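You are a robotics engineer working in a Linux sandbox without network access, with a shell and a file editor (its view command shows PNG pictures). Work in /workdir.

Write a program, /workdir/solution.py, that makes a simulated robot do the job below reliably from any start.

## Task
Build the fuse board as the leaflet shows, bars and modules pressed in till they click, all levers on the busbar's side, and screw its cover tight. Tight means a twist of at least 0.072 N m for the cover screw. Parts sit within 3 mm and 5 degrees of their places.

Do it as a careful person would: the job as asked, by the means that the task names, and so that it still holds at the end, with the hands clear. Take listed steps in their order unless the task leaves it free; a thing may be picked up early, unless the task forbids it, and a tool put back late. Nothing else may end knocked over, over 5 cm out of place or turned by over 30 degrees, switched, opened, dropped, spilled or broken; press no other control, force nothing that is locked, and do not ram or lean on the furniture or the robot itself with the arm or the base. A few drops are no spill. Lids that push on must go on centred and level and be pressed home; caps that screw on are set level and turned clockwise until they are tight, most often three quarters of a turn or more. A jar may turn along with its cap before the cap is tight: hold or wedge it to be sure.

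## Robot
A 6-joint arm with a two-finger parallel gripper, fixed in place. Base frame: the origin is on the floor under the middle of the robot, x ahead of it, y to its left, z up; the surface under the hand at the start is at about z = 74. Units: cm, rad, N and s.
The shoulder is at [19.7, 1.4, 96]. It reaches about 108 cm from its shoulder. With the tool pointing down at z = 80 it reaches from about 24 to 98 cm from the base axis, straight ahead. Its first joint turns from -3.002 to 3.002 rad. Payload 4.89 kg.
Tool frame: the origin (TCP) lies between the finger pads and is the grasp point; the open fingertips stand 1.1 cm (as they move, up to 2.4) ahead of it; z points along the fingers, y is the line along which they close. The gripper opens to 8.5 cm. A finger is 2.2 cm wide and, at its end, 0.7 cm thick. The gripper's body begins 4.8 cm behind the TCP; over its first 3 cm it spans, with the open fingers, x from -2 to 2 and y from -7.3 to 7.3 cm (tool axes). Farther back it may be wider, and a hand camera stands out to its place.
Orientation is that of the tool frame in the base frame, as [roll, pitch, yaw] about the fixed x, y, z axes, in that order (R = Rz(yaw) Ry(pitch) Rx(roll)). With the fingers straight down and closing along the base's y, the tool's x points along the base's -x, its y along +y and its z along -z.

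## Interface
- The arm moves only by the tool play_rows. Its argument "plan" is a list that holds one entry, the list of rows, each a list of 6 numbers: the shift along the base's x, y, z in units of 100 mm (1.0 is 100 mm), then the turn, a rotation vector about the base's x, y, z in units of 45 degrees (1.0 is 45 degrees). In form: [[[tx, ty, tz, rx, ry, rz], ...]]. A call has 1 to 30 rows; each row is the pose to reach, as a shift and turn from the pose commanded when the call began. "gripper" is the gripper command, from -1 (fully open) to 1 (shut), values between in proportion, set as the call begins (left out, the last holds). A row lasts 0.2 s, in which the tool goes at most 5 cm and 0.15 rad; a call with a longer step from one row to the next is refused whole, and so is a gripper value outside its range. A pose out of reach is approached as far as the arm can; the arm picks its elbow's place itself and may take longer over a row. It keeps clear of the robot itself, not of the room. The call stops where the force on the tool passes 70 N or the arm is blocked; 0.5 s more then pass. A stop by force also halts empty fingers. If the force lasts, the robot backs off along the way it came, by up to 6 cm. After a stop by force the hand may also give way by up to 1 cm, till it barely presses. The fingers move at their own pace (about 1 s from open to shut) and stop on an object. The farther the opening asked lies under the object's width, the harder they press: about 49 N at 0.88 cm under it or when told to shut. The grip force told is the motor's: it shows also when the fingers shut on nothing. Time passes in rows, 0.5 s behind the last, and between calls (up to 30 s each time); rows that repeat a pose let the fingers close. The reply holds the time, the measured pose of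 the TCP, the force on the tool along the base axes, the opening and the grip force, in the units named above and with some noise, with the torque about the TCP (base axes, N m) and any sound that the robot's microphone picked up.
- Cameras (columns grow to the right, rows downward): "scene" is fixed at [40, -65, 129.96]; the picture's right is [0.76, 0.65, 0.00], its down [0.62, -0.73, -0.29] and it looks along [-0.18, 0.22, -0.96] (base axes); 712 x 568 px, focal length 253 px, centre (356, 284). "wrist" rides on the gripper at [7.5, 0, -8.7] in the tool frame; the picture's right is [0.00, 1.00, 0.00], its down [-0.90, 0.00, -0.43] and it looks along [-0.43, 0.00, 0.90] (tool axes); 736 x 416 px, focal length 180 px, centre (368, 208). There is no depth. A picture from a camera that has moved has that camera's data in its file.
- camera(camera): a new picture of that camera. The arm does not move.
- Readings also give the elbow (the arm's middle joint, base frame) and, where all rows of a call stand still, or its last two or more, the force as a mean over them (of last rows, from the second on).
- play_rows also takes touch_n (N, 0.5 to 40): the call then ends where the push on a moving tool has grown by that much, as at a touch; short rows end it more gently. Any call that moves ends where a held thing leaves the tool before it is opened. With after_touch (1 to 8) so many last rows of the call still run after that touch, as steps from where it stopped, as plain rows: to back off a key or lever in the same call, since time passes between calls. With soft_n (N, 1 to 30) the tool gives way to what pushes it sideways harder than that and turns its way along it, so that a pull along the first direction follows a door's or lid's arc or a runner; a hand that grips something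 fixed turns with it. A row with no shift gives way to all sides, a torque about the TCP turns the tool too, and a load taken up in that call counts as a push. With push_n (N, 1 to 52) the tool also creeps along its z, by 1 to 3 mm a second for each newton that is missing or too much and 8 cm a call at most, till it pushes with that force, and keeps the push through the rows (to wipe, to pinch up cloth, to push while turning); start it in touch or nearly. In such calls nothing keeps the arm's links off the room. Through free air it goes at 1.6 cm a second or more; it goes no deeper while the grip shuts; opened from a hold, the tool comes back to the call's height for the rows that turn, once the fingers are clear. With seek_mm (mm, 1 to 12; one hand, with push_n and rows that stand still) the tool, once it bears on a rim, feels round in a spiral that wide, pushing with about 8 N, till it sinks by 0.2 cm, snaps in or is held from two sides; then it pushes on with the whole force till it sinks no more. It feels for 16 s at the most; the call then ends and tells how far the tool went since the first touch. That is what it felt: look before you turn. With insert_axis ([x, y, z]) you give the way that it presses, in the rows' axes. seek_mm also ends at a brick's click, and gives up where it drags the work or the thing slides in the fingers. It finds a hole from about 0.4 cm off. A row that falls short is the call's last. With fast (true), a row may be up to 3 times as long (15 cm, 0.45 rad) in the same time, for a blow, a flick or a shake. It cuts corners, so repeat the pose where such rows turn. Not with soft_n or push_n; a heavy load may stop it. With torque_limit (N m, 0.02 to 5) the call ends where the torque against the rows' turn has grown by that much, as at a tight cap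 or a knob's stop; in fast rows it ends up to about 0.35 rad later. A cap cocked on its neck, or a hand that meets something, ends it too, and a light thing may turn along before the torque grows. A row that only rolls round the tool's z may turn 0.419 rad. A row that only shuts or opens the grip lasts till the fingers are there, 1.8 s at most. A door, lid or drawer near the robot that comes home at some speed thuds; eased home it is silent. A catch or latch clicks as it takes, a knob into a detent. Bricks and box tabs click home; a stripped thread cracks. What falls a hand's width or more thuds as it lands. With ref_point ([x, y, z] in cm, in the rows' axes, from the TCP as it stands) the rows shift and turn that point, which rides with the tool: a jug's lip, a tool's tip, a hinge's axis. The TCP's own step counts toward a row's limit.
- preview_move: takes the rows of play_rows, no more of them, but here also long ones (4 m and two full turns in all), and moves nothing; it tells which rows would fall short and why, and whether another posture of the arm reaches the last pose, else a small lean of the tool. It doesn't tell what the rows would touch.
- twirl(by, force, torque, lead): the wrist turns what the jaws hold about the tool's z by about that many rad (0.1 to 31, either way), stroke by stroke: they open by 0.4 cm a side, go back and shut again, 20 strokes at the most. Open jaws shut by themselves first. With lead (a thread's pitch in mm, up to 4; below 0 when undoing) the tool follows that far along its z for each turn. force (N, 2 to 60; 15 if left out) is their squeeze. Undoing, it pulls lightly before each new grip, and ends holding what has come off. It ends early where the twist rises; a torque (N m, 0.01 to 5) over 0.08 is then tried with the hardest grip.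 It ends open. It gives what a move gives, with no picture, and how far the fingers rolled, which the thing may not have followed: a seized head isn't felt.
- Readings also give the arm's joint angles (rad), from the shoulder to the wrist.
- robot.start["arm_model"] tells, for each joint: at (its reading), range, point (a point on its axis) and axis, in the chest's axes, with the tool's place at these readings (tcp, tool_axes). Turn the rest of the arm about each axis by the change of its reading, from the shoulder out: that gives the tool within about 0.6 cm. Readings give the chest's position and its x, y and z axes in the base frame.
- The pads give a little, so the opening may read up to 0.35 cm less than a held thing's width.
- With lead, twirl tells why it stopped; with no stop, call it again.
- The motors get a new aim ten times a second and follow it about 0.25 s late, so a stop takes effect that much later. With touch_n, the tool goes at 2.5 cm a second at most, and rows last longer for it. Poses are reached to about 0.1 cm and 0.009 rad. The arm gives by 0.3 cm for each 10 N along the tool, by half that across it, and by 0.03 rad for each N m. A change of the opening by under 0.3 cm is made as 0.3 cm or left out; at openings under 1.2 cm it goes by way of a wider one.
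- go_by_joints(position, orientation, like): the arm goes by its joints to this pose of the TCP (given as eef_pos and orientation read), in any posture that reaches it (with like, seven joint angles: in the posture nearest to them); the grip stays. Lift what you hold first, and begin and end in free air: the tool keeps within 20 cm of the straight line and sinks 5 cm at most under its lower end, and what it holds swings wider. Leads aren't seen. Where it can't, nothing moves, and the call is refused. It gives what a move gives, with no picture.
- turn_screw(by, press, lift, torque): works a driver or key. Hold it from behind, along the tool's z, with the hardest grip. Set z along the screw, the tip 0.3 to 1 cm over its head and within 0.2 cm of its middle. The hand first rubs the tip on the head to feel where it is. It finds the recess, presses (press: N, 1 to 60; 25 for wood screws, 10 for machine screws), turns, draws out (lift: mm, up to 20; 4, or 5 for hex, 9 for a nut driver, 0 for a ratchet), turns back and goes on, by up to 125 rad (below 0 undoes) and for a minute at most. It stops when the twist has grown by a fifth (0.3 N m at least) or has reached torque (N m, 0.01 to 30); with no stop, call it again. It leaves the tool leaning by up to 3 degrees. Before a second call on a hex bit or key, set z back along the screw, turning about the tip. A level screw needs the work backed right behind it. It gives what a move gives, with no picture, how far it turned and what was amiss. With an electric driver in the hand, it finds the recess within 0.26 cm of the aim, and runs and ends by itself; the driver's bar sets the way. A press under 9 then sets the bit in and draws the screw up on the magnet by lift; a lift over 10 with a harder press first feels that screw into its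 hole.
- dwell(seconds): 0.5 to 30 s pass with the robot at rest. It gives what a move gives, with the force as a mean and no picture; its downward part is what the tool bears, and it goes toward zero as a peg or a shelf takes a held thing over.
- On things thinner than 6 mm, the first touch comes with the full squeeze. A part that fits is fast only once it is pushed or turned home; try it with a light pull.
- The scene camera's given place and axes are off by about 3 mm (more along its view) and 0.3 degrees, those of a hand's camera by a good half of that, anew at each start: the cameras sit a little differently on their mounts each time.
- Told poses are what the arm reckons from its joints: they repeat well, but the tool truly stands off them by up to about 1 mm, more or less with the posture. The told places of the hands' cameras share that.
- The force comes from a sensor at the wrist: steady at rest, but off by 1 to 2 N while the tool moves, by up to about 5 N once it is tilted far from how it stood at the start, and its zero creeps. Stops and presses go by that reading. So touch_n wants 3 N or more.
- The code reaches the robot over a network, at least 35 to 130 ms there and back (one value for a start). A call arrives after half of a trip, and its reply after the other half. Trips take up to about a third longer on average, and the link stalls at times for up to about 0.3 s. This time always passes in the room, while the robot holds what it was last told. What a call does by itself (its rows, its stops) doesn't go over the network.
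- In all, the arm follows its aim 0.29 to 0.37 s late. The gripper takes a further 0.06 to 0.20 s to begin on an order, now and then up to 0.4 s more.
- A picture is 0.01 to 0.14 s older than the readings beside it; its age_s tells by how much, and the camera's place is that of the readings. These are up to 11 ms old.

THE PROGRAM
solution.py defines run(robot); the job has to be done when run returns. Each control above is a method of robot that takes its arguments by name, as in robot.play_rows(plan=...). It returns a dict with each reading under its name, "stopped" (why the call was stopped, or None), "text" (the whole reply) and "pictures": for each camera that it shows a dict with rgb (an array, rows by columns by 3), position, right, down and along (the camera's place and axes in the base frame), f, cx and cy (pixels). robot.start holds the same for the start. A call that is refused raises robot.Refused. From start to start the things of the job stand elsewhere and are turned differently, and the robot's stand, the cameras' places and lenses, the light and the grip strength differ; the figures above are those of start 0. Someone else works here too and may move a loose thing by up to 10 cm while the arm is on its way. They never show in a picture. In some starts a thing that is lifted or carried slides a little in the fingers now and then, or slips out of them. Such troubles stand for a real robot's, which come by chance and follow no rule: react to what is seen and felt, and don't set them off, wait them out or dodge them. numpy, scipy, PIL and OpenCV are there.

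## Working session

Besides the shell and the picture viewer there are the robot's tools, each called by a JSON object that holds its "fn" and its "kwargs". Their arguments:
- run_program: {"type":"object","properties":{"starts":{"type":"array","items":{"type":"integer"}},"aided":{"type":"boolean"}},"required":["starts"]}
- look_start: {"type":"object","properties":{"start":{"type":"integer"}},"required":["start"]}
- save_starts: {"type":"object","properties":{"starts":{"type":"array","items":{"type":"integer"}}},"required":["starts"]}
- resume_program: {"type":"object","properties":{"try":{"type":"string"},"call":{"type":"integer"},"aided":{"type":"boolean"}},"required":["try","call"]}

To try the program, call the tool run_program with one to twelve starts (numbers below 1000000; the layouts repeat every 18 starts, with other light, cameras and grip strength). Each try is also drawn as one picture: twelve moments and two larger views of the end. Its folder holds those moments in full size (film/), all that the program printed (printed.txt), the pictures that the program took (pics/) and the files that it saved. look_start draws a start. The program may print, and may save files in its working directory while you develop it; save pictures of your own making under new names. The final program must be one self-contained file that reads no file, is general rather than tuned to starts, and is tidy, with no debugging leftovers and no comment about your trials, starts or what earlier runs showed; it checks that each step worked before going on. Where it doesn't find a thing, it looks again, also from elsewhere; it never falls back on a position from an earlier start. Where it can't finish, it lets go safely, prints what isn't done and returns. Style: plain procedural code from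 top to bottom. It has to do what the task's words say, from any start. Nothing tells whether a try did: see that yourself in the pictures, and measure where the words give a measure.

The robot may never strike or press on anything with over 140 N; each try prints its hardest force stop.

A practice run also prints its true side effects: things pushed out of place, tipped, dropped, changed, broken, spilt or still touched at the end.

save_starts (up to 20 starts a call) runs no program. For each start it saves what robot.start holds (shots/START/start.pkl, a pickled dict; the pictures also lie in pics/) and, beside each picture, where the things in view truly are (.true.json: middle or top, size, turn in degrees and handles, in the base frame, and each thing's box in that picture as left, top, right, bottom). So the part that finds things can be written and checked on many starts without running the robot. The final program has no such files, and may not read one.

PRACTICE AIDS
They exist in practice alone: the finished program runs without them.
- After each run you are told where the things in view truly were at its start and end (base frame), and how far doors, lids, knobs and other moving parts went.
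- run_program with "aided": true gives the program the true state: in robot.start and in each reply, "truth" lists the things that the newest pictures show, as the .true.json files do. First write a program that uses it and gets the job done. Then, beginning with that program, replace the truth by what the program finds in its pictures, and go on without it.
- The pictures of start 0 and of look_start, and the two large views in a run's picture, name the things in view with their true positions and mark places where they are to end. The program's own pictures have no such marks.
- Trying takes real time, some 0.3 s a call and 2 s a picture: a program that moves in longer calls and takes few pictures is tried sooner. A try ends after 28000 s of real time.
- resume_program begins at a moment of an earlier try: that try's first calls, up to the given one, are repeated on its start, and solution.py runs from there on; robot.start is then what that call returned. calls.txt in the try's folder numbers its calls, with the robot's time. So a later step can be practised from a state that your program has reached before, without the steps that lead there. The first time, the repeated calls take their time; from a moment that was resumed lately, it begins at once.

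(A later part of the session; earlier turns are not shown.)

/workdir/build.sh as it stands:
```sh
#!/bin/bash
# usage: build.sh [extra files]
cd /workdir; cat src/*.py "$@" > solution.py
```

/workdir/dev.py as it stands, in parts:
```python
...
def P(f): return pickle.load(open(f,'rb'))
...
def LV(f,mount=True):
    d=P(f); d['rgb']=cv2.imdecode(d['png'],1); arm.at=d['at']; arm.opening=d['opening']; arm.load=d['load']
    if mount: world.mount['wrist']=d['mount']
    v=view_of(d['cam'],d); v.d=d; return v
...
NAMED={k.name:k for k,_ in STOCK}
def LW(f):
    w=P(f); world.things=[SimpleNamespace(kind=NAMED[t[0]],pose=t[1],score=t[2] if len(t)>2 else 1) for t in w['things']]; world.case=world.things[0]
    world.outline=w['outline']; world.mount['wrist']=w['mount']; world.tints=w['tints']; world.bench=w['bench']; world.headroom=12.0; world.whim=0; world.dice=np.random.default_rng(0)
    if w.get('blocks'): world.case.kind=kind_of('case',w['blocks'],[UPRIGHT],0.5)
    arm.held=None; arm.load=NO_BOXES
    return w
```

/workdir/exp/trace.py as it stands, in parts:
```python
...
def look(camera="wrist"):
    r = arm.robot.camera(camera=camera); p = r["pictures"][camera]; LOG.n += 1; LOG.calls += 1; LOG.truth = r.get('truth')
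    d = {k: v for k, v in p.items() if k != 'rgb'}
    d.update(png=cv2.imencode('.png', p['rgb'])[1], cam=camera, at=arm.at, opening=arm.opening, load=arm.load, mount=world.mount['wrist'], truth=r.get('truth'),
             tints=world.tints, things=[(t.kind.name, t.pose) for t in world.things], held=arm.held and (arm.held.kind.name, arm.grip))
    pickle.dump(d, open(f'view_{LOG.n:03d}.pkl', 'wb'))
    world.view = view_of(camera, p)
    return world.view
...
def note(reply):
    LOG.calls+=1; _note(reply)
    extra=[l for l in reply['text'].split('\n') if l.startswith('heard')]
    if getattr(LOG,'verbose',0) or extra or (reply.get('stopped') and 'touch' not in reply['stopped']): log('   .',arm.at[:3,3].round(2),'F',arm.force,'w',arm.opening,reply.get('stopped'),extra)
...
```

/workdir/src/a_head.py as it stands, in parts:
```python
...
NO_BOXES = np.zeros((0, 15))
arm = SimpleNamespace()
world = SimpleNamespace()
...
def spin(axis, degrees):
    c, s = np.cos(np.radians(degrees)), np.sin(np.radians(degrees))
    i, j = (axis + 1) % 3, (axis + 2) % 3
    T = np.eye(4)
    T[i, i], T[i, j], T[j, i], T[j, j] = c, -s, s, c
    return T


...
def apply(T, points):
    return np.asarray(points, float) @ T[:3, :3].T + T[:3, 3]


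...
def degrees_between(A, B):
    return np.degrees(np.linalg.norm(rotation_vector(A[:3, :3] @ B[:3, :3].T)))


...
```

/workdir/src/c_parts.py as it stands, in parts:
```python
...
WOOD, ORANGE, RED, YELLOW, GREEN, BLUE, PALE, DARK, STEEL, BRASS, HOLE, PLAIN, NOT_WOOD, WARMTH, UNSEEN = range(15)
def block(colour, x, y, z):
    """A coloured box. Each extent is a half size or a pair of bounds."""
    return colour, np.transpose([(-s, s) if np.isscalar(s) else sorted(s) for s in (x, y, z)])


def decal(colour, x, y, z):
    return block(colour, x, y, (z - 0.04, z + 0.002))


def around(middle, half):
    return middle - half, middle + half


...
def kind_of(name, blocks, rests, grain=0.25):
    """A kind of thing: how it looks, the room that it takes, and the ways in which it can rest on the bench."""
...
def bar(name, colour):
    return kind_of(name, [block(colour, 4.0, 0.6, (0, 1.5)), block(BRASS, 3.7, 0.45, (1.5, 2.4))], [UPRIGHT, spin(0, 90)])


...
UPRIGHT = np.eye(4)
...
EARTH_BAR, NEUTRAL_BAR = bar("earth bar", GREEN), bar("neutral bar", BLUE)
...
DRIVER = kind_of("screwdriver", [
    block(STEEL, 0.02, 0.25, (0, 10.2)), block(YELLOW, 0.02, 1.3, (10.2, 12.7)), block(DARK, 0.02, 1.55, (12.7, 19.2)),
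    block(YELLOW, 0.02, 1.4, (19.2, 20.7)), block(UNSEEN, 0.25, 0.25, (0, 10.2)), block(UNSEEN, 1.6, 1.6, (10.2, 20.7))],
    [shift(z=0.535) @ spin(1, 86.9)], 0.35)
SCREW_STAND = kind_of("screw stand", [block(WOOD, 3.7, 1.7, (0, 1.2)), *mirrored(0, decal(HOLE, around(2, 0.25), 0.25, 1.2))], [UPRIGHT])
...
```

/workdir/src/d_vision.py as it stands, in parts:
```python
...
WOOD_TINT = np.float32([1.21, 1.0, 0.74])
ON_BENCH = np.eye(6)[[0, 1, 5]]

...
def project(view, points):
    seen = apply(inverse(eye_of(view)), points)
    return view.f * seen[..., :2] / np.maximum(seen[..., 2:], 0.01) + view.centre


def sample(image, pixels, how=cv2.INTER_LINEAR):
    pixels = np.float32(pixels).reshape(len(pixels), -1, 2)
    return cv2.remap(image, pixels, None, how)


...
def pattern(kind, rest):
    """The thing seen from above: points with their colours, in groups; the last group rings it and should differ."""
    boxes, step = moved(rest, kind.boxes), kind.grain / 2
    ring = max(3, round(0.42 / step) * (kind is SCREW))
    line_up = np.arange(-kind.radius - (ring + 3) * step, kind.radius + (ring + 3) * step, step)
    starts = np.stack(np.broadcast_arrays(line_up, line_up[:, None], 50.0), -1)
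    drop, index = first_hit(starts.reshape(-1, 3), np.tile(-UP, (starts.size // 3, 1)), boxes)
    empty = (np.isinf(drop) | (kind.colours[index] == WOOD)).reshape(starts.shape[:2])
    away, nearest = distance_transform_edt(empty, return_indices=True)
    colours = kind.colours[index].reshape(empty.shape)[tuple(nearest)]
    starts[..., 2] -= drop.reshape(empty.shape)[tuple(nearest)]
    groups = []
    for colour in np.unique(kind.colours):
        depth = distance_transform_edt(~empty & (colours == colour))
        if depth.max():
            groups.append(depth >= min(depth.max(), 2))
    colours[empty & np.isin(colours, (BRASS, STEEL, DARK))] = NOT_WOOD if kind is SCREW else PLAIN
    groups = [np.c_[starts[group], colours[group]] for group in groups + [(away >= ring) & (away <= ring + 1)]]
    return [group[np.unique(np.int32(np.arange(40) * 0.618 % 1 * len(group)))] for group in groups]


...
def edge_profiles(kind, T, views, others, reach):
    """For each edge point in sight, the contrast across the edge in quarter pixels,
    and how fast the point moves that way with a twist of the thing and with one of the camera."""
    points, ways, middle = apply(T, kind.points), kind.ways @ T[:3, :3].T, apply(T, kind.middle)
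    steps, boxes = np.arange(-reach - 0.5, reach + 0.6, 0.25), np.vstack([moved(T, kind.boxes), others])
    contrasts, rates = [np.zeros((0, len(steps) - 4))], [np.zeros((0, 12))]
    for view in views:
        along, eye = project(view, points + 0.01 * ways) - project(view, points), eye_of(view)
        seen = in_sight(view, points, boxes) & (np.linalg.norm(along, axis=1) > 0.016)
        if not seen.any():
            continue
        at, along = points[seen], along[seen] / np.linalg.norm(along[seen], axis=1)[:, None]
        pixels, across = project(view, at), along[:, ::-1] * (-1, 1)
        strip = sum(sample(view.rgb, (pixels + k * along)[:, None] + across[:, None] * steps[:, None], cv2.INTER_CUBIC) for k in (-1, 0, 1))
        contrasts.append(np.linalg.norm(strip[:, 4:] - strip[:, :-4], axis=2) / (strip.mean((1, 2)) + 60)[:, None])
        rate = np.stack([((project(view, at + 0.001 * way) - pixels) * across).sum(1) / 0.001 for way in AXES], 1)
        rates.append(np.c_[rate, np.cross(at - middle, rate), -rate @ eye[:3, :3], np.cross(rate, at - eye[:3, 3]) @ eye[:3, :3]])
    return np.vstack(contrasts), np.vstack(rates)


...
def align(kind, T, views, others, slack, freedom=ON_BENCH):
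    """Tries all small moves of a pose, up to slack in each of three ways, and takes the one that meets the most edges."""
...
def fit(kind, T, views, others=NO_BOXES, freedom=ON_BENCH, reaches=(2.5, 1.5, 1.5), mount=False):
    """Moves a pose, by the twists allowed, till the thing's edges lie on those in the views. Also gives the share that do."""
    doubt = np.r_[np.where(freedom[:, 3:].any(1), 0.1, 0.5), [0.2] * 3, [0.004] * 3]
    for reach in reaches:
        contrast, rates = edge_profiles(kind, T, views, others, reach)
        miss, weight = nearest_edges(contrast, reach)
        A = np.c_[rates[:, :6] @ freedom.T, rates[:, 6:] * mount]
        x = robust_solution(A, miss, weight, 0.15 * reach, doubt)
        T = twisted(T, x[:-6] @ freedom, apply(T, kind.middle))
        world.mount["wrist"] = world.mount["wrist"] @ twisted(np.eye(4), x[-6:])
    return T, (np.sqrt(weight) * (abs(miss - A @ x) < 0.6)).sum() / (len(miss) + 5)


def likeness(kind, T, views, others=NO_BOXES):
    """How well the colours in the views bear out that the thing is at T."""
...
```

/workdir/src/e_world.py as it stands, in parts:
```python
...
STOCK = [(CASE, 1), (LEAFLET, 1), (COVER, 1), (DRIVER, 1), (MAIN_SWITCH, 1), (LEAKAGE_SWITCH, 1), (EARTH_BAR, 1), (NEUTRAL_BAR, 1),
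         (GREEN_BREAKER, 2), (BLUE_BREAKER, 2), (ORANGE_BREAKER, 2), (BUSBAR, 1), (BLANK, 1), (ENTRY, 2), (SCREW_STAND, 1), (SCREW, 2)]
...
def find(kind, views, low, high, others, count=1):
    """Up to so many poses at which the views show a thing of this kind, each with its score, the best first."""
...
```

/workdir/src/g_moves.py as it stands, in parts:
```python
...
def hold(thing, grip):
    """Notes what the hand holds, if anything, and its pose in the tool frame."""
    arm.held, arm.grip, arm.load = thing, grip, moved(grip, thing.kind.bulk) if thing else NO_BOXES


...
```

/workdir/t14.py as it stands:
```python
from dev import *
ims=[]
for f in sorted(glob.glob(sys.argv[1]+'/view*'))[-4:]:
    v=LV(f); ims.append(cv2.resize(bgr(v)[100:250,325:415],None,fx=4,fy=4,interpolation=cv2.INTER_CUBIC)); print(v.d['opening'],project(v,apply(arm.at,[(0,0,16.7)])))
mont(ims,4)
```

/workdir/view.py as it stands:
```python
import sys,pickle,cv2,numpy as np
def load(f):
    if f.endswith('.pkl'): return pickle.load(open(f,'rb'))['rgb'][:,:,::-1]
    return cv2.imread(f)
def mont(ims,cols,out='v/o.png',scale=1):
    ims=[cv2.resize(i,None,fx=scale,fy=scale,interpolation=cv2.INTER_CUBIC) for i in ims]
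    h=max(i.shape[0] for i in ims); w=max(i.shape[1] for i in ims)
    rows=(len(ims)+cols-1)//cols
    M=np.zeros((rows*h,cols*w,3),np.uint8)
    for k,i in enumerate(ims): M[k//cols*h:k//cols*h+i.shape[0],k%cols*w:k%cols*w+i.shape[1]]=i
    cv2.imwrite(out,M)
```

{"fn": "resume_program", "kwargs": {"try": "019_start4", "call": 236}}

```text
start 4: the program ran to its end; ended at 556 s after 19 calls; force stops 0; side effects: fb driver is still touched; picture: runs/031_start4/film.png
truly, at the start (base frame, cm): fuse board case middle [65.3, -38.3, 77.7], turned -134.0 degrees; cable entry middle [45.1, -35.2, 75.7], turned -117.0 degrees; cable entry middle [52.2, -23.3, 75.7], turned 178.0 degrees; fuse board cover middle [91.8, -19.6, 75.3], turned -138.0 degrees; earth bar middle [19.9, -64.3, 74.6], turned 5.0 degrees; neutral bar middle [55.7, -77.4, 74.6], turned -55.0 degrees; busbar middle [33.8, -48.7, 74.6], turned -159.0 degrees; main switch middle [52.5, -53.6, 77.9], turned 52.0 degrees; earth leakage switch middle [58.4, -67.5, 75.8], turned -57.0 degrees; orange lever breaker middle [29.8, -67.5, 77.9], turned -132.0 degrees; orange lever breaker middle [48.0, -58.6, 77.9], turned -134.0 degrees; blue lever breaker middle [41.2, -58.2, 77.9], turned -132.0 degrees; blue lever breaker middle [36.8, -76.9, 77.9], turned -101.0 degrees; green lever breaker middle [45.3, -67.8, 77.9], turned -140.0 degrees; green lever breaker middle [34.3, -63.4, 77.9], turned -131.0 degrees; blanking module middle [58.2, -17.7, 74.9], turned -130.0 degrees
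truly, at the end (base frame, cm): fuse board case middle [65.1, -38.4, 77.7], turned -134.0 degrees; cable entry middle [45.1, -35.2, 75.7], turned -117.0 degrees; cable entry middle [52.2, -23.3, 75.7], turned 178.0 degrees; fuse board cover middle [65.1, -38.4, 81.9], turned -134.0 degrees; earth bar middle [19.9, -64.3, 74.6], turned 5.0 degrees; neutral bar middle [55.7, -77.4, 74.6], turned -55.0 degrees; busbar middle [33.8, -48.7, 74.6], turned -159.0 degrees; main switch middle [52.5, -53.6, 77.9], turned 52.0 degrees; earth leakage switch middle [58.4, -67.5, 75.8], turned -57.0 degrees; orange lever breaker middle [29.8, -67.5, 77.9], turned -132.0 degrees; orange lever breaker middle [48.0, -58.6, 77.9], turned -134.0 degrees; blue lever breaker middle [41.2, -58.2, 77.9], turned -132.0 degrees; blue lever breaker middle [36.8, -76.9, 77.9], turned -101.0 degrees; green lever breaker middle [45.3, -67.8, 77.9], turned -140.0 degrees; green lever breaker middle [34.3, -63.4, 77.9], turned -131.0 degrees; blanking module middle [71.3, -31.8, 80.0], turned 46.0 degrees
touch [ 74.44 -31.84  99.69] [0.7 0.1 1.3] [-0.05, 0.49, -0.15] 3.4 45.3 stopped in row 17: t
light [ 74.44 -31.84  99.68] [0.6 0.  0.9] [-0.01, 0.5, -0.14] 3.4 7.7 
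press [ 74.48 -31.84  99.62] [ 0.8  0.4 12. ] [0.01, 0.34, -0.15] 3.37 8.1 
31.111624948319243
1 [ 74.46 -31.86  99.59] [ 0.5  0.2 10.7] [-0.06, 0.23, -0.1] 3.4 8.1 
2 [ 74.51 -31.85  99.59] [0.5 0.5 8.6] [0.03, 0.07, -0.05] 3.4 9.2 
3 [ 74.52 -31.84  99.58] [ 0.5 -0.1  9.4] [0.13, 0.19, -0.02] 3.4 9.8 
4 [ 74.46 -31.86  99.57] [-0.6  0.7 10.3] [0.08, -0.08, 0.0] 3.43 12.2 
5 [ 74.51 -31.83  99.56] [-0.4 -0.3 10.7] [0.08, 0.09, 0.01] 3.4 11.9 
6 [ 74.44 -31.84  99.53] [-1.1  0.9  9.7] [0.08, -0.13, 0.01] 3.43 11.7 
hard [ 74.5  -31.82  99.53] [-1.5  0.5  9.1] [0.09, 0.01, 0.02] 3.43 41.3 
up [ 74.41 -31.9  100.48] [-1.8 -0.5 -0.5] [-0.01, 0.16, 0.01] 3.43 42.3 
touch [ 74.4  -31.9   99.53] [-1.1 -0.9  0.7] [0.02, 0.22, 0.02] 3.43 41.7 stopped in row 13: t
over [ 72.2  -29.77 100.55] [-1.4 -0.1 -0.7] [-0.09, 0.22, 0.02] 3.43 41.6
```

```bash
cd /workdir && python t14.py runs/031_start4; python -c "
import cv2; i=cv2.imread('v/o.png'); cv2.imwrite('v/o.png',cv2.resize(i[:,:1080],None,fx=.7,fy=.7))"
```

```text
3.4 [[367.41000418 178.77122365]]
3.43 [[367.21336105 178.75669957]]
3.43 [[367.27890232 178.40377651]]
```

View /workdir/v/o.png

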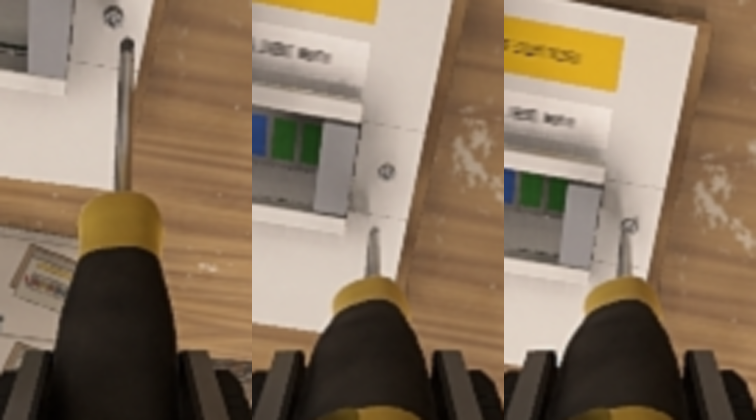

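```bash
cd /workdir && cat > t15.py <<'EOF'
from dev import *
ims=[]; w=P(glob.glob('runs/023_start4/*.pkl')[0]) if 0 else None
print(glob.glob('runs/023_start4/*.pkl')[:40:8],glob.glob('runs/023_start4/st*')+glob.glob('runs/023_start4/w*'))
for f in sorted(glob.glob('runs/031_start4/view*'))[-2:]:
    v=LV(f); x0,y0,s=348,152,10
    im=cv2.resize(np.uint8(v.d['rgb'][y0:y0+60,x0:x0+44,::-1]),None,fx=s,fy=s,interpolation=cv2.INTER_CUBIC)
    for z in (17.8,16.4,12,7.6):
        u=project(v,apply(arm.at,[(0,0,z)]))[0]; cv2.circle(im,(int((u[0]-x0+.5)*s),int((u[1]-y0+.5)*s)),2,(255,0,255),-1)
    ims.append(im)
mont(ims,2)
EOF
python t15.py
```

```text
[] []
```

View /workdir/v/o.png

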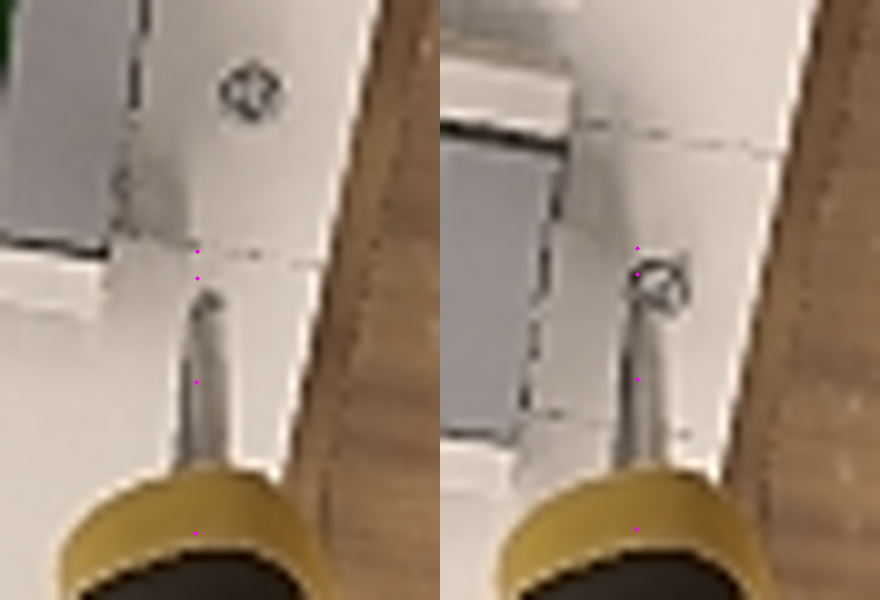

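```bash
cd /workdir && tail -2 runs/031_start4/calls.txt; cat > exp/s3.py <<'EOF'
def run(robot):
    arm.robot=robot; arm.heard=''; arm.base=np.array([6,0,96.]); world.bench=74.0; world.headroom=13; hold(None,None)
    world.mount={'wrist':np.eye(4),'scene':np.eye(4)}; world.tints={'wrist':[],'scene':[]}; world.things=[]
    note(robot.dwell(seconds=0.5)); arm.aim=arm.at
    for by,tq in ((-8,1.0),(20,.25)):
        r=robot.turn_screw(by=by,press=10,lift=4,torque=tq); note(r); print(r['text']); look()
EOF
./build.sh exp/trace.py exp/s3.py
```

```text
254 555.9 s play_rows
255 556.0 s camera
```

{"fn": "resume_program", "kwargs": {"try": "031_start4", "call": 254}}

```text
start 4: the program ran to its end; ended at 664 s after 5 calls; force stops 0; side effects: fb driver is still touched; picture: runs/032_start4/film.png
truly, at the start (base frame, cm): fuse board case middle [65.3, -38.3, 77.7], turned -134.0 degrees; cable entry middle [45.1, -35.2, 75.7], turned -117.0 degrees; cable entry middle [52.2, -23.3, 75.7], turned 178.0 degrees; fuse board cover middle [91.8, -19.6, 75.3], turned -138.0 degrees; earth bar middle [19.9, -64.3, 74.6], turned 5.0 degrees; neutral bar middle [55.7, -77.4, 74.6], turned -55.0 degrees; busbar middle [33.8, -48.7, 74.6], turned -159.0 degrees; main switch middle [52.5, -53.6, 77.9], turned 52.0 degrees; earth leakage switch middle [58.4, -67.5, 75.8], turned -57.0 degrees; orange lever breaker middle [29.8, -67.5, 77.9], turned -132.0 degrees; orange lever breaker middle [48.0, -58.6, 77.9], turned -134.0 degrees; blue lever breaker middle [41.2, -58.2, 77.9], turned -132.0 degrees; blue lever breaker middle [36.8, -76.9, 77.9], turned -101.0 degrees; green lever breaker middle [45.3, -67.8, 77.9], turned -140.0 degrees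; green lever breaker middle [34.3, -63.4, 77.9], turned -131.0 degrees; blanking module middle [58.2, -17.7, 74.9], turned -130.0 degrees
truly, at the end (base frame, cm): fuse board case middle [65.1, -38.4, 77.7], turned -134.0 degrees; cable entry middle [45.1, -35.2, 75.7], turned -117.0 degrees; cable entry middle [52.2, -23.3, 75.7], turned 178.0 degrees; fuse board cover middle [65.1, -38.4, 81.9], turned -134.0 degrees; earth bar middle [19.9, -64.3, 74.6], turned 5.0 degrees; neutral bar middle [55.7, -77.4, 74.6], turned -55.0 degrees; busbar middle [33.8, -48.7, 74.6], turned -159.0 degrees; main switch middle [52.5, -53.6, 77.9], turned 52.0 degrees; earth leakage switch middle [58.4, -67.5, 75.8], turned -57.0 degrees; orange lever breaker middle [29.8, -67.5, 77.9], turned -132.0 degrees; orange lever breaker middle [48.0, -58.6, 77.9], turned -134.0 degrees; blue lever breaker middle [41.2, -58.2, 77.9], turned -132.0 degrees; blue lever breaker middle [36.8, -76.9, 77.9], turned -101.0 degrees; green lever breaker middle [45.3, -67.8, 77.9], turned -140.0 degrees; green lever breaker middle [34.3, -63.4, 77.9], turned -131.0 degrees; blanking module middle [71.3, -31.8, 80.0], turned 46.0 degrees
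t: 613.2
eef_pos: [73.03, -29.93, 100.19]
orientation: [-3.133, -0.031, -1.473]
contact_force: [1.0, 0.4, -0.1]
torque: [-0.07, 0.13, 0.01]
gripper_width: 3.4
grip_force: 42.1
joint angles: [-0.597, 0.576, 0.0, 1.189, 1.792, 1.59, -2.265]
elbow: [25.5, -12.4, 131.71]
chest position: [-0.0, 0.01, 96.0]
chest axes: [[1.0, 0.0, 0.0], [0.0, 1.0, 0.0], [0.0, 0.0, 1.0]]
turned: -6.65
t: 664.2
eef_pos: [73.08, -29.91, 99.65]
orientation: [-3.131, -0.033, -1.763]
contact_force: [0.1, -0.6, 2.5]
torque: [0.05, 0.05, -0.24]
gripper_width: 3.4
grip_force: 41.4
joint angles: [-0.593, 0.583, 0.0, 1.19, 1.796, 1.597, -1.974]
elbow: [25.79, -12.51, 131.48]
chest position: [-0.01, 0.01, 96.0]
chest axes: [[1.0, 0.0, 0.0001], [0.0, 1.0, 0.0], [-0.0001, 0.0, 1.0]]
turned: 3.019
stopped: the twist has grown
```

```bash
cd /workdir && grep -v "^chest\|^elbow" runs/032_start4/printed.txt; python t14.py runs/032_start4; python -c "
import cv2; i=cv2.imread('v/o.png'); cv2.imwrite('v/o.png',cv2.resize(i[:,:720],None,fx=.8,fy=.8))"
```

```text
t: 613.2
eef_pos: [73.03, -29.93, 100.19]
orientation: [-3.133, -0.031, -1.473]
contact_force: [1.0, 0.4, -0.1]
torque: [-0.07, 0.13, 0.01]
gripper_width: 3.4
grip_force: 42.1
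joint angles: [-0.597, 0.576, 0.0, 1.189, 1.792, 1.59, -2.265]
turned: -6.65
t: 664.2
eef_pos: [73.08, -29.91, 99.65]
orientation: [-3.131, -0.033, -1.763]
contact_force: [0.1, -0.6, 2.5]
torque: [0.05, 0.05, -0.24]
gripper_width: 3.4
grip_force: 41.4
joint angles: [-0.593, 0.583, 0.0, 1.19, 1.796, 1.597, -1.974]
turned: 3.019
stopped: the twist has grown
3.4 [[367.90846236 178.95731328]]
3.4 [[367.85401872 178.63216137]]
```

View /workdir/v/o.png

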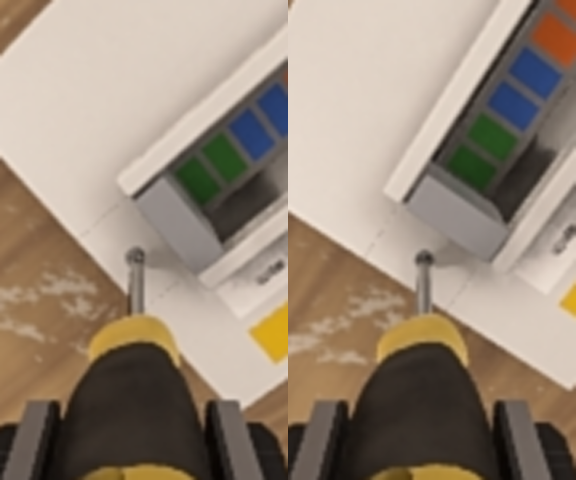

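```bash
cd /workdir
cat > t15.py <<'EOF'
from dev import *
w=LW('runs/026_start43/state_0130.pkl'); ims=[]
for f,n in (('026_start43/view_026','neutral bar'),('026_start40/view_031','neutral bar'),('026_start43/view_020','busbar')):
    v=LV('runs/'+f+'.pkl'); T=[p for m,p in v.d['things'] if m==n][0]; k=NAMED[n]
    T,s=fit(k,align(k,T,[v],NO_BOXES,.5),[v]); print(s)
    for y in (0.45,):
        xs=np.arange(-8,8,.016); zs=np.arange(3.2,-.6,-.016)
        sg=np.sign(T[2,1]); X,Z=np.meshgrid(xs,zs); pts=np.stack([X,np.full_like(X,sg*(y if n!='busbar' else .25)),Z],-1)
        im=np.uint8(np.clip(sample(np.float32(v.d['rgb']),project(v,apply(T,pts)),cv2.INTER_CUBIC),0,255))[:,:,::-1].copy()
        for z in (0,1.5,2.4) if n!='busbar' else (0,1.6,1.9,2.6): im[int((3.2-z)/.016),::6]=(255,0,255)
        for x in (-4,-3.7,3.7,4) if n!='busbar' else (-7.5,-7.2,7.2,7.5): im[::6,int((x+8)/.016)]=(255,0,255)
        ims.append(im)
mont(ims,1)
print([q for q in v.d['truth'] if 'bar' in q['name']])
EOF
python t15.py
```

```text
0.7886813219146586
0.7825780801971718
0.8235110313689216
[{'name': 'earth bar', 'centre': [27.3, -44.6, 74.6], 'size': [8.0, 1.2, 2.5], 'yaw': -48.0, 'tilt': 90, 'foot_top_z': [74.0, 75.2]}, {'name': 'neutral bar', 'centre': [13.1, -54.6, 74.6], 'size': [8.0, 1.2, 2.5], 'yaw': -170.0, 'tilt': 90, 'foot_top_z': [74.0, 75.2]}, {'name': 'busbar', 'centre': [40.2, -24.6, 74.6], 'size': [15.0, 1.2, 2.6], 'yaw': 50.0, 'tilt': 90, 'foot_top_z': [74.0, 75.2]}]
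```

View /workdir/v/o.png

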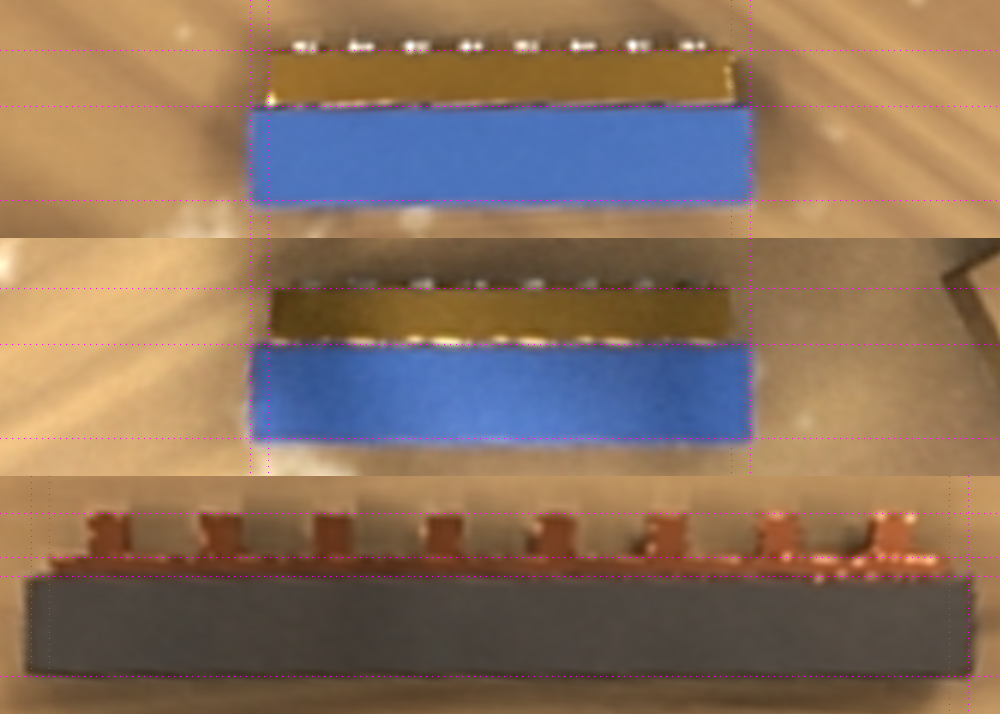

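```bash
cd /workdir && python - <<'EOF'
s=open('src/c_parts.py').read()
s=s.replace('''    return kind_of(name, [block(colour, 4.0, 0.6, (0, 1.5)), block(BRASS, 3.7, 0.45, (1.5, 2.4))], [UPRIGHT, spin(0, 90)])''',
'''    """From above, the body shows too little beside the brass for its colour to be seen."""
    heads = [decal(PLAIN, around(0.885 * (k - 3.5), 0.26), 0.26, 2.44) for k in range(8)]
    return kind_of(name, [block(colour, 4.0, 0.6, (0, 1.5)), decal(BRASS, 3.99, 0.59, 1.5), block(BRASS, 3.7, 0.45, (1.5, 2.4)), *heads],
                   [UPRIGHT, spin(0, 90)])''')
open('src/c_parts.py','w').write(s)
s=open('src/d_vision.py').read()
s=s.replace('''    and how fast the point moves that way with a twist of the thing and with one of the camera."""''','''    and how fast the point moves that way with a twist of the thing, with one of the camera, and as bright faces bloom."""''')
s=s.replace("[np.zeros((0, 12))]","[np.zeros((0, 13))]")
s=s.replace('''        rates.append(np.c_[rate, np.cross(at - middle, rate), -rate @ eye[:3, :3], np.cross(rate, at - eye[:3, 3]) @ eye[:3, :3]])''',
'''        bloom = np.tanh(strip.sum(2) @ np.sign(steps) / strip.sum((1, 2)) * 4)
        rates.append(np.c_[rate, np.cross(at - middle, rate), -rate @ eye[:3, :3], np.cross(rate, at - eye[:3, 3]) @ eye[:3, :3], bloom])''')
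s=s.replace("[0.2] * 3, [0.004] * 3]","[0.2] * 3, [0.004] * 3, BLOOM]")
s=s.replace("rates[:, 6:] * mount]","rates[:, 6:12] * mount, rates[:, 12]]").replace("x[:-6] @ freedom","x[:-7] @ freedom").replace("x[-6:])","x[-7:-1])")
s=s.replace("ON_BENCH = ","BLOOM = 0.5\nON_BENCH = ")
s=s.replace("    return T, (np.sqrt(weight)","    world.x = x\n    return T, (np.sqrt(weight)")
open('src/d_vision.py','w').write(s)
EOF
cat > t15.py <<'EOF'
from dev import *
import dev
w=LW('runs/026_start43/state_0130.pkl')
for f in ('026_start43/view_029','026_start40/view_034'):
    v=LV('runs/'+f+'.pkl'); T=[p for m,p in v.d['things'] if m=='neutral bar'][0]
    print([(round(s,2),(U-T)[:3,3].round(2),round(degrees_between(U,T),1)) for s,U in find(NEUTRAL_BAR,[v],T[:2,3]-3,T[:2,3]+3,NO_BOXES)])
for f in ('026_start43/view_026','026_start40/view_031'):
    v=LV('runs/'+f+'.pkl'); T=[p for m,p in v.d['things'] if m=='neutral bar'][0]
    print([(round(s,2),(U-T)[:3,3].round(2),round(degrees_between(U,T),1)) for s,U in find(NEUTRAL_BAR,[v],T[:2,3]-3,T[:2,3]+3,NO_BOXES)])
for f in ('026_start40/view_027','026_start43/view_025','026_start40/view_033','026_start43/view_028','026_start40/view_024','026_start43/view_022','026_start40/view_030'):
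    v=LV('runs/'+f+'.pkl'); n,g=v.d['held']; kind=NAMED[n]; T=arm.at@g; x,y,z=arm.at[:3,:3].T
    for B in (1e-3,.5):
      dev.BLOOM=B
      for fr in (np.array([np.r_[x,0,0,0],np.r_[z,0,0,0],np.r_[0,0,0,y]]),np.array([np.r_[x,0,0,0],np.r_[z,0,0,0],np.r_[0,0,0,y],np.r_[y,0,0,0]*.2,np.r_[0,0,0,z]*.1])):
        before=fit(kind,T,[v],freedom=0*fr,reaches=(1.5,))[1]; out=f'{f[4:]} {n[:6]} B{B:.1f} {len(fr)} {before:.2f}'
        for S in (T,align(kind,T,[v],NO_BOXES,1.0,fr[:3])):
            U,s=fit(kind,S,[v],freedom=fr); d=arm.at[:3,:3].T@(apply(U,kind.middle)-apply(T,kind.middle))
            out+=f' | {s:.2f} {d.round(2)} {degrees_between(U,T):.1f} b {world.x[-1]:.2f}'
        print(out)
EOF
python t15.py
```

```text
[(np.float64(0.15), array([-0.04,  0.09,  0.  ]), np.float64(179.9))]
[(np.float64(0.16), array([0.12, 0.04, 0.  ]), np.float64(0.4))]
[(np.float64(0.64), array([0.08, 0.03, 0.  ]), np.float64(0.2))]
[(np.float64(0.54), array([-0.03,  0.01,  0.  ]), np.float64(0.1))]
start40/view_027 busbar B0.0 3 0.44 | 0.63 [-0.21 -0.    0.4 ] 1.7 b 0.00 | 0.63 [-0.21  0.    0.4 ] 1.7 b 0.00
start40/view_027 busbar B0.0 5 0.44 | 0.70 [-0.29 -0.01  0.49] 2.2 b 0.00 | 0.71 [-0.29 -0.01  0.49] 2.2 b 0.00
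start40/view_027 busbar B0.5 3 0.47 | 0.64 [-0.22 -0.    0.4 ] 1.7 b 0.03 | 0.64 [-0.22  0.    0.4 ] 1.7 b 0.03
start40/view_027 busbar B0.5 5 0.47 | 0.72 [-0.37 -0.01  0.58] 2.9 b 0.15 | 0.73 [-0.36 -0.01  0.58] 2.9 b 0.15
start43/view_025 busbar B0.0 3 0.28 | 0.33 [ 0.12 -0.   -0.04] 0.2 b -0.00 | 0.34 [ 0.13  0.   -0.02] 0.5 b -0.00
start43/view_025 busbar B0.0 5 0.28 | 0.61 [0.01 0.08 0.2 ] 0.6 b 0.00 | 0.56 [0.12 0.07 0.03] 0.4 b 0.00
start43/view_025 busbar B0.5 3 0.34 | 0.40 [ 0.13  0.   -0.03] 0.6 b -0.23 | 0.40 [ 0.14 -0.   -0.03] 0.5 b -0.25
start43/view_025 busbar B0.5 5 0.34 | 0.75 [-0.27  0.08  0.53] 2.4 b 0.32 | 0.59 [0.1  0.07 0.08] 0.3 b 0.26
start40/view_033 neutra B0.0 3 0.27 | 0.62 [ 0.07  0.   -0.01] 0.0 b -0.00 | 0.42 [0.22 0.   0.12] 9.7 b -0.00
start40/view_033 neutra B0.0 5 0.27 | 0.66 [ 0.07 -0.02 -0.01] 0.2 b -0.00 | 0.43 [ 0.28 -0.03  0.12] 12.2 b 0.00
start40/view_033 neutra B0.5 3 0.43 | 0.62 [ 0.06  0.   -0.  ] 0.2 b -0.12 | 0.42 [0.22 0.   0.14] 10.2 b -0.20
start40/view_033 neutra B0.5 5 0.43 | 0.65 [ 0.06 -0.02 -0.01] 0.2 b -0.06 | 0.43 [ 0.3  -0.04  0.08] 12.2 b 0.07
start43/view_028 neutra B0.0 3 0.21 | 0.48 [-0.3 -0.   0.3] 0.4 b 0.00 | 0.54 [-0.23 -0.    0.51] 7.8 b 0.00
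start43/view_028 neutra B0.0 5 0.21 | 0.74 [ 0.09  0.14 -0.21] 0.6 b 0.00 | 0.53 [-0.3  -0.06  0.61] 7.7 b -0.00
start43/view_028 neutra B0.5 3 0.21 | 0.49 [-0.29  0.    0.29] 0.3 b 0.12 | 0.53 [-0.21  0.    0.49] 7.8 b 0.06
start43/view_028 neutra B0.5 5 0.21 | 0.75 [ 0.09  0.14 -0.21] 0.7 b 0.09 | 0.53 [-0.3  -0.05  0.61] 7.7 b -0.04
start40/view_024 busbar B0.0 3 0.45 | 0.51 [-0.02  0.    0.13] 0.0 b 0.00 | 0.51 [-0.02  0.    0.13] 0.0 b 0.00
start40/view_024 busbar B0.0 5 0.45 | 0.77 [-0.01 -0.04  0.11] 0.6 b -0.00 | 0.77 [-0.01 -0.04  0.11] 0.6 b -0.00
start40/view_024 busbar B0.5 3 0.45 | 0.51 [-0.02  0.    0.14] 0.0 b 0.12 | 0.51 [-0.02  0.    0.14] 0.0 b 0.12
start40/view_024 busbar B0.5 5 0.45 | 0.79 [-0.02 -0.04  0.08] 0.6 b -0.24 | 0.79 [-0.02 -0.04  0.08] 0.6 b -0.24
start43/view_022 busbar B0.0 3 0.59 | 0.60 [-0.02 -0.   -0.03] 1.5 b 0.00 | 0.60 [ 0.54  0.   -0.76] 8.9 b 0.00
start43/view_022 busbar B0.0 5 0.59 | 0.76 [-0.09  0.04  0.08] 0.4 b -0.00 | 0.65 [ 0.5   0.01 -0.72] 9.8 b -0.00
start43/view_022 busbar B0.5 3 0.65 | 0.67 [-0.03  0.   -0.01] 0.6 b 0.36 | 0.60 [ 0.53  0.   -0.76] 8.8 b 0.08
start43/view_022 busbar B0.5 5 0.65 | 0.79 [-0.08  0.04  0.08] 0.1 b -0.19 | 0.62 [ 0.51  0.02 -0.73] 9.7 b -0.20
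start40/view_030 neutra B0.0 3 0.36 | 0.37 [ 0.12  0.   -0.19] 1.2 b -0.00 | 0.44 [ 0.06  0.   -0.38] 1.4 b 0.00
start40/view_030 neutra B0.0 5 0.36 | 0.75 [ 0.06 -0.06 -0.15] 1.3 b 0.00 | 0.77 [ 0.03 -0.05 -0.27] 1.1 b 0.00
start40/view_030 neutra B0.5 3 0.36 | 0.38 [ 0.11  0.   -0.19] 1.2 b 0.01 | 0.44 [ 0.13 -0.   -0.47] 1.0 b 0.25
start40/view_030 neutra B0.5 5 0.36 | 0.74 [ 0.04 -0.06 -0.13] 1.2 b 0.11 | 0.79 [ 0.   -0.04 -0.28] 1.7 b 0.18
```

```bash
cd /workdir && python - <<'EOF'
s=open('src/d_vision.py').read()
s=s.replace('''    and how fast the point moves that way with a twist of the thing, with one of the camera, and as bright faces bloom."""''','''    and how fast the point moves that way with a twist of the thing and with one of the camera."""''')
s=s.replace("[np.zeros((0, 13))]","[np.zeros((0, 12))]")
s=s.replace('''        bloom = np.tanh(strip.sum(2) @ np.sign(steps) / strip.sum((1, 2)) * 4)
''','').replace(", bloom])","])")
s=s.replace("[0.2] * 3, [0.004] * 3, BLOOM]","[0.2] * 3, [0.004] * 3]")
s=s.replace("rates[:, 6:12] * mount, rates[:, 12]]","rates[:, 6:] * mount]").replace("x[:-7] @ freedom","x[:-6] @ freedom").replace("x[-7:-1])","x[-6:])")
s=s.replace("BLOOM = 0.5\n","").replace("    world.x = x\n","")
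open('src/d_vision.py','w').write(s)
EOF
cat > t15.py <<'EOF'
from dev import *
import dev
w=LW('runs/026_start43/state_0130.pkl')
ag=dev.agreement
def agr(k,m):
    if np.ndim(m[0])==0: print('   means',np.round(m,2))
    return ag(k,m)
dev.agreement=agr
for g in pattern(NEUTRAL_BAR,UPRIGHT): print(len(g),set(g[:,3]),set(g[:,2].round(2)))
for g in pattern(NEUTRAL_BAR,NEUTRAL_BAR.rests[1]): print(len(g),set(g[:,3]),set(g[:,2].round(2)))
for f in ('026_start43/view_029','026_start40/view_034','026_start43/view_026','026_start40/view_031'):
    v=LV('runs/'+f+'.pkl'); T=[p for m,p in v.d['things'] if m=='neutral bar'][0]; k=NEUTRAL_BAR
    U,s=fit(k,align(k,T,[v],NO_BOXES,.6),[v]); print(s,likeness(k,U,[v]),(U-T)[:2,3])
EOF
python t15.py
```

```text
40 {np.float64(9.0)} {np.float64(1.5), np.float64(2.4)}
34 {np.float64(11.0)} {np.float64(2.44)}
40 {np.float64(11.0)} {np.float64(1.5)}
40 {np.float64(5.0)} {np.float64(1.2)}
40 {np.float64(9.0)} {np.float64(1.05)}
40 {np.float64(11.0), np.float64(5.0)} {np.float64(1.05), np.float64(1.2)}
   means [0.   0.35 1.   0.12]
0.5923649791559696 0.1995450345079509 [-0.05321174  0.0978861 ]
   means [0.02 0.34 1.   0.05]
0.5980553776931605 0.24605200638424554 [0.11210339 0.05696795]
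   means [1.   0.99 0.42 0.  ]
0.8376541097232575 0.7813805458839416 [0.07785928 0.02624279]
   means [1.   1.   0.27 0.01]
0.8045136914864645 0.6748412186973217 [-0.03192926  0.00701484]
```

```bash
cd /workdir && sed -i 's/decal(BRASS, 3.99, 0.59, 1.5)/decal(BRASS, 4.0, 0.6, 1.5)/; s/\[shift(z=0.535) @ spin(1, 86.9)\], 0.35)/[shift(z=0.535) @ spin(1, 86.9)], 0.32)/' src/c_parts.py && python - <<'EOF'
s=open('/workdir/src/d_vision.py').read()
s=s.replace('''        if depth.max():
            groups.append(depth >= min(depth.max(), 2))''','''        if depth.max() > 1:
            groups.append(depth >= min(depth.max(), 2))''')
open('/workdir/src/d_vision.py','w').write(s)
EOF
python t15.py; python - <<'EOF'
import sys; sys.path.insert(0,'/workdir')
from dev import *
for k,_ in STOCK:
    for r in k.rests:
        print(k.name,[[ (len(g),int(g[0,3])) for g in pattern(k,spin(2,a)@r)] for a in (0,33)])
EOF
```

```text
40 {np.float64(9.0)} {np.float64(1.5), np.float64(2.4)}
34 {np.float64(11.0)} {np.float64(2.44)}
40 {np.float64(11.0)} {np.float64(1.5)}
40 {np.float64(5.0)} {np.float64(1.2)}
40 {np.float64(9.0)} {np.float64(1.05)}
40 {np.float64(11.0), np.float64(5.0)} {np.float64(1.05), np.float64(1.2)}
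   means [0.38 1.   0.13]
0.5444865835022202 0.5707531547614214 [-0.05408746  0.0859665 ]
   means [0.32 1.   0.05]
0.6008668301864712 0.5682590878837801 [0.11066587 0.05305728]
   means [1.   0.99 0.  ]
0.8324974242149568 1.0270223663759508 [0.07688362 0.0260533 ]
   means [1.   1.   0.01]
0.801460078132861 1.0179557425984422 [-0.0310404   0.00953124]
case [[(37, 1), (40, 2), (40, 3), (40, 4), (40, 5), (40, 6), (40, 6)], [(31, 1), (38, 2), (38, 3), (40, 4), (40, 5), (40, 6), (40, 6)]]
leaflet [[(40, 6), (40, 6)], [(40, 6), (40, 6)]]
cover [[(40, 3), (40, 6), (40, 6)], [(40, 3), (40, 6), (40, 6)]]
screwdriver [[(40, 3), (40, 7), (39, 8), (40, 11)], [(40, 3), (40, 7), (23, 8), (40, 11)]]
main switch [[(40, 2), (40, 6), (40, 6)], [(40, 2), (40, 6), (40, 6)]]
main switch [[(24, 2), (40, 6), (40, 6)], [(17, 2), (40, 6), (40, 6)]]
main switch [[(24, 2), (40, 6), (40, 6)], [(18, 2), (40, 6), (40, 6)]]
earth leakage switch [[(40, 3), (40, 6), (40, 6)], [(40, 3), (40, 6), (40, 6)]]
earth leakage switch [[(24, 3), (40, 6), (40, 6)], [(17, 3), (40, 6), (40, 6)]]
earth leakage switch [[(24, 3), (40, 6), (40, 6)], [(18, 3), (40, 6), (40, 6)]]
earth bar [[(40, 9), (34, 11), (40, 11)], [(39, 9), (15, 11), (40, 11)]]
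earth bar [[(40, 4), (40, 9), (40, 11)], [(40, 4), (40, 9), (40, 11)]]
neutral bar [[(40, 9), (34, 11), (40, 11)], [(39, 9), (15, 11), (40, 11)]]
neutral bar [[(40, 5), (40, 9), (40, 11)], [(40, 5), (40, 9), (40, 11)]]
green lever breaker [[(40, 4), (40, 6), (40, 6)], [(39, 4), (40, 6), (40, 6)]]
green lever breaker [[(28, 4), (40, 6), (40, 6)], [(20, 4), (40, 6), (40, 6)]]
green lever breaker [[(28, 4), (40, 6), (40, 6)], [(19, 4), (40, 6), (40, 6)]]
blue lever breaker [[(40, 5), (40, 6), (40, 6)], [(39, 5), (40, 6), (40, 6)]]
blue lever breaker [[(28, 5), (40, 6), (40, 6)], [(20, 5), (40, 6), (40, 6)]]
blue lever breaker [[(28, 5), (40, 6), (40, 6)], [(19, 5), (40, 6), (40, 6)]]
orange lever breaker [[(40, 1), (40, 6), (40, 6)], [(39, 1), (40, 6), (40, 6)]]
orange lever breaker [[(28, 1), (40, 6), (40, 6)], [(20, 1), (40, 6), (40, 6)]]
orange lever breaker [[(28, 1), (40, 6), (40, 6)], [(19, 1), (40, 6), (40, 6)]]
busbar [[(40, 1), (40, 7), (40, 11)], [(40, 1), (10, 7), (40, 11)]]
busbar [[(40, 1), (40, 7), (40, 1)], [(39, 1), (40, 7), (40, 1)]]
busbar [[(12, 1), (39, 7), (40, 11)], [(7, 1), (39, 7), (38, 11)]]
blanking module [[(40, 6), (40, 6)], [(40, 6), (40, 6)]]
blanking module [[(40, 6), (6, 11), (40, 11)], [(40, 6), (2, 11), (40, 11)]]
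cable entry [[(40, 7), (40, 11)], [(40, 7), (40, 11)]]
cable entry [[(40, 7), (40, 11)], [(40, 7), (40, 11)]]
screw stand [[(8, 10), (40, 10)], [(3, 10), (38, 10)]]
screw [[(39, 8), (40, 12)], [(37, 8), (40, 12)]]
```

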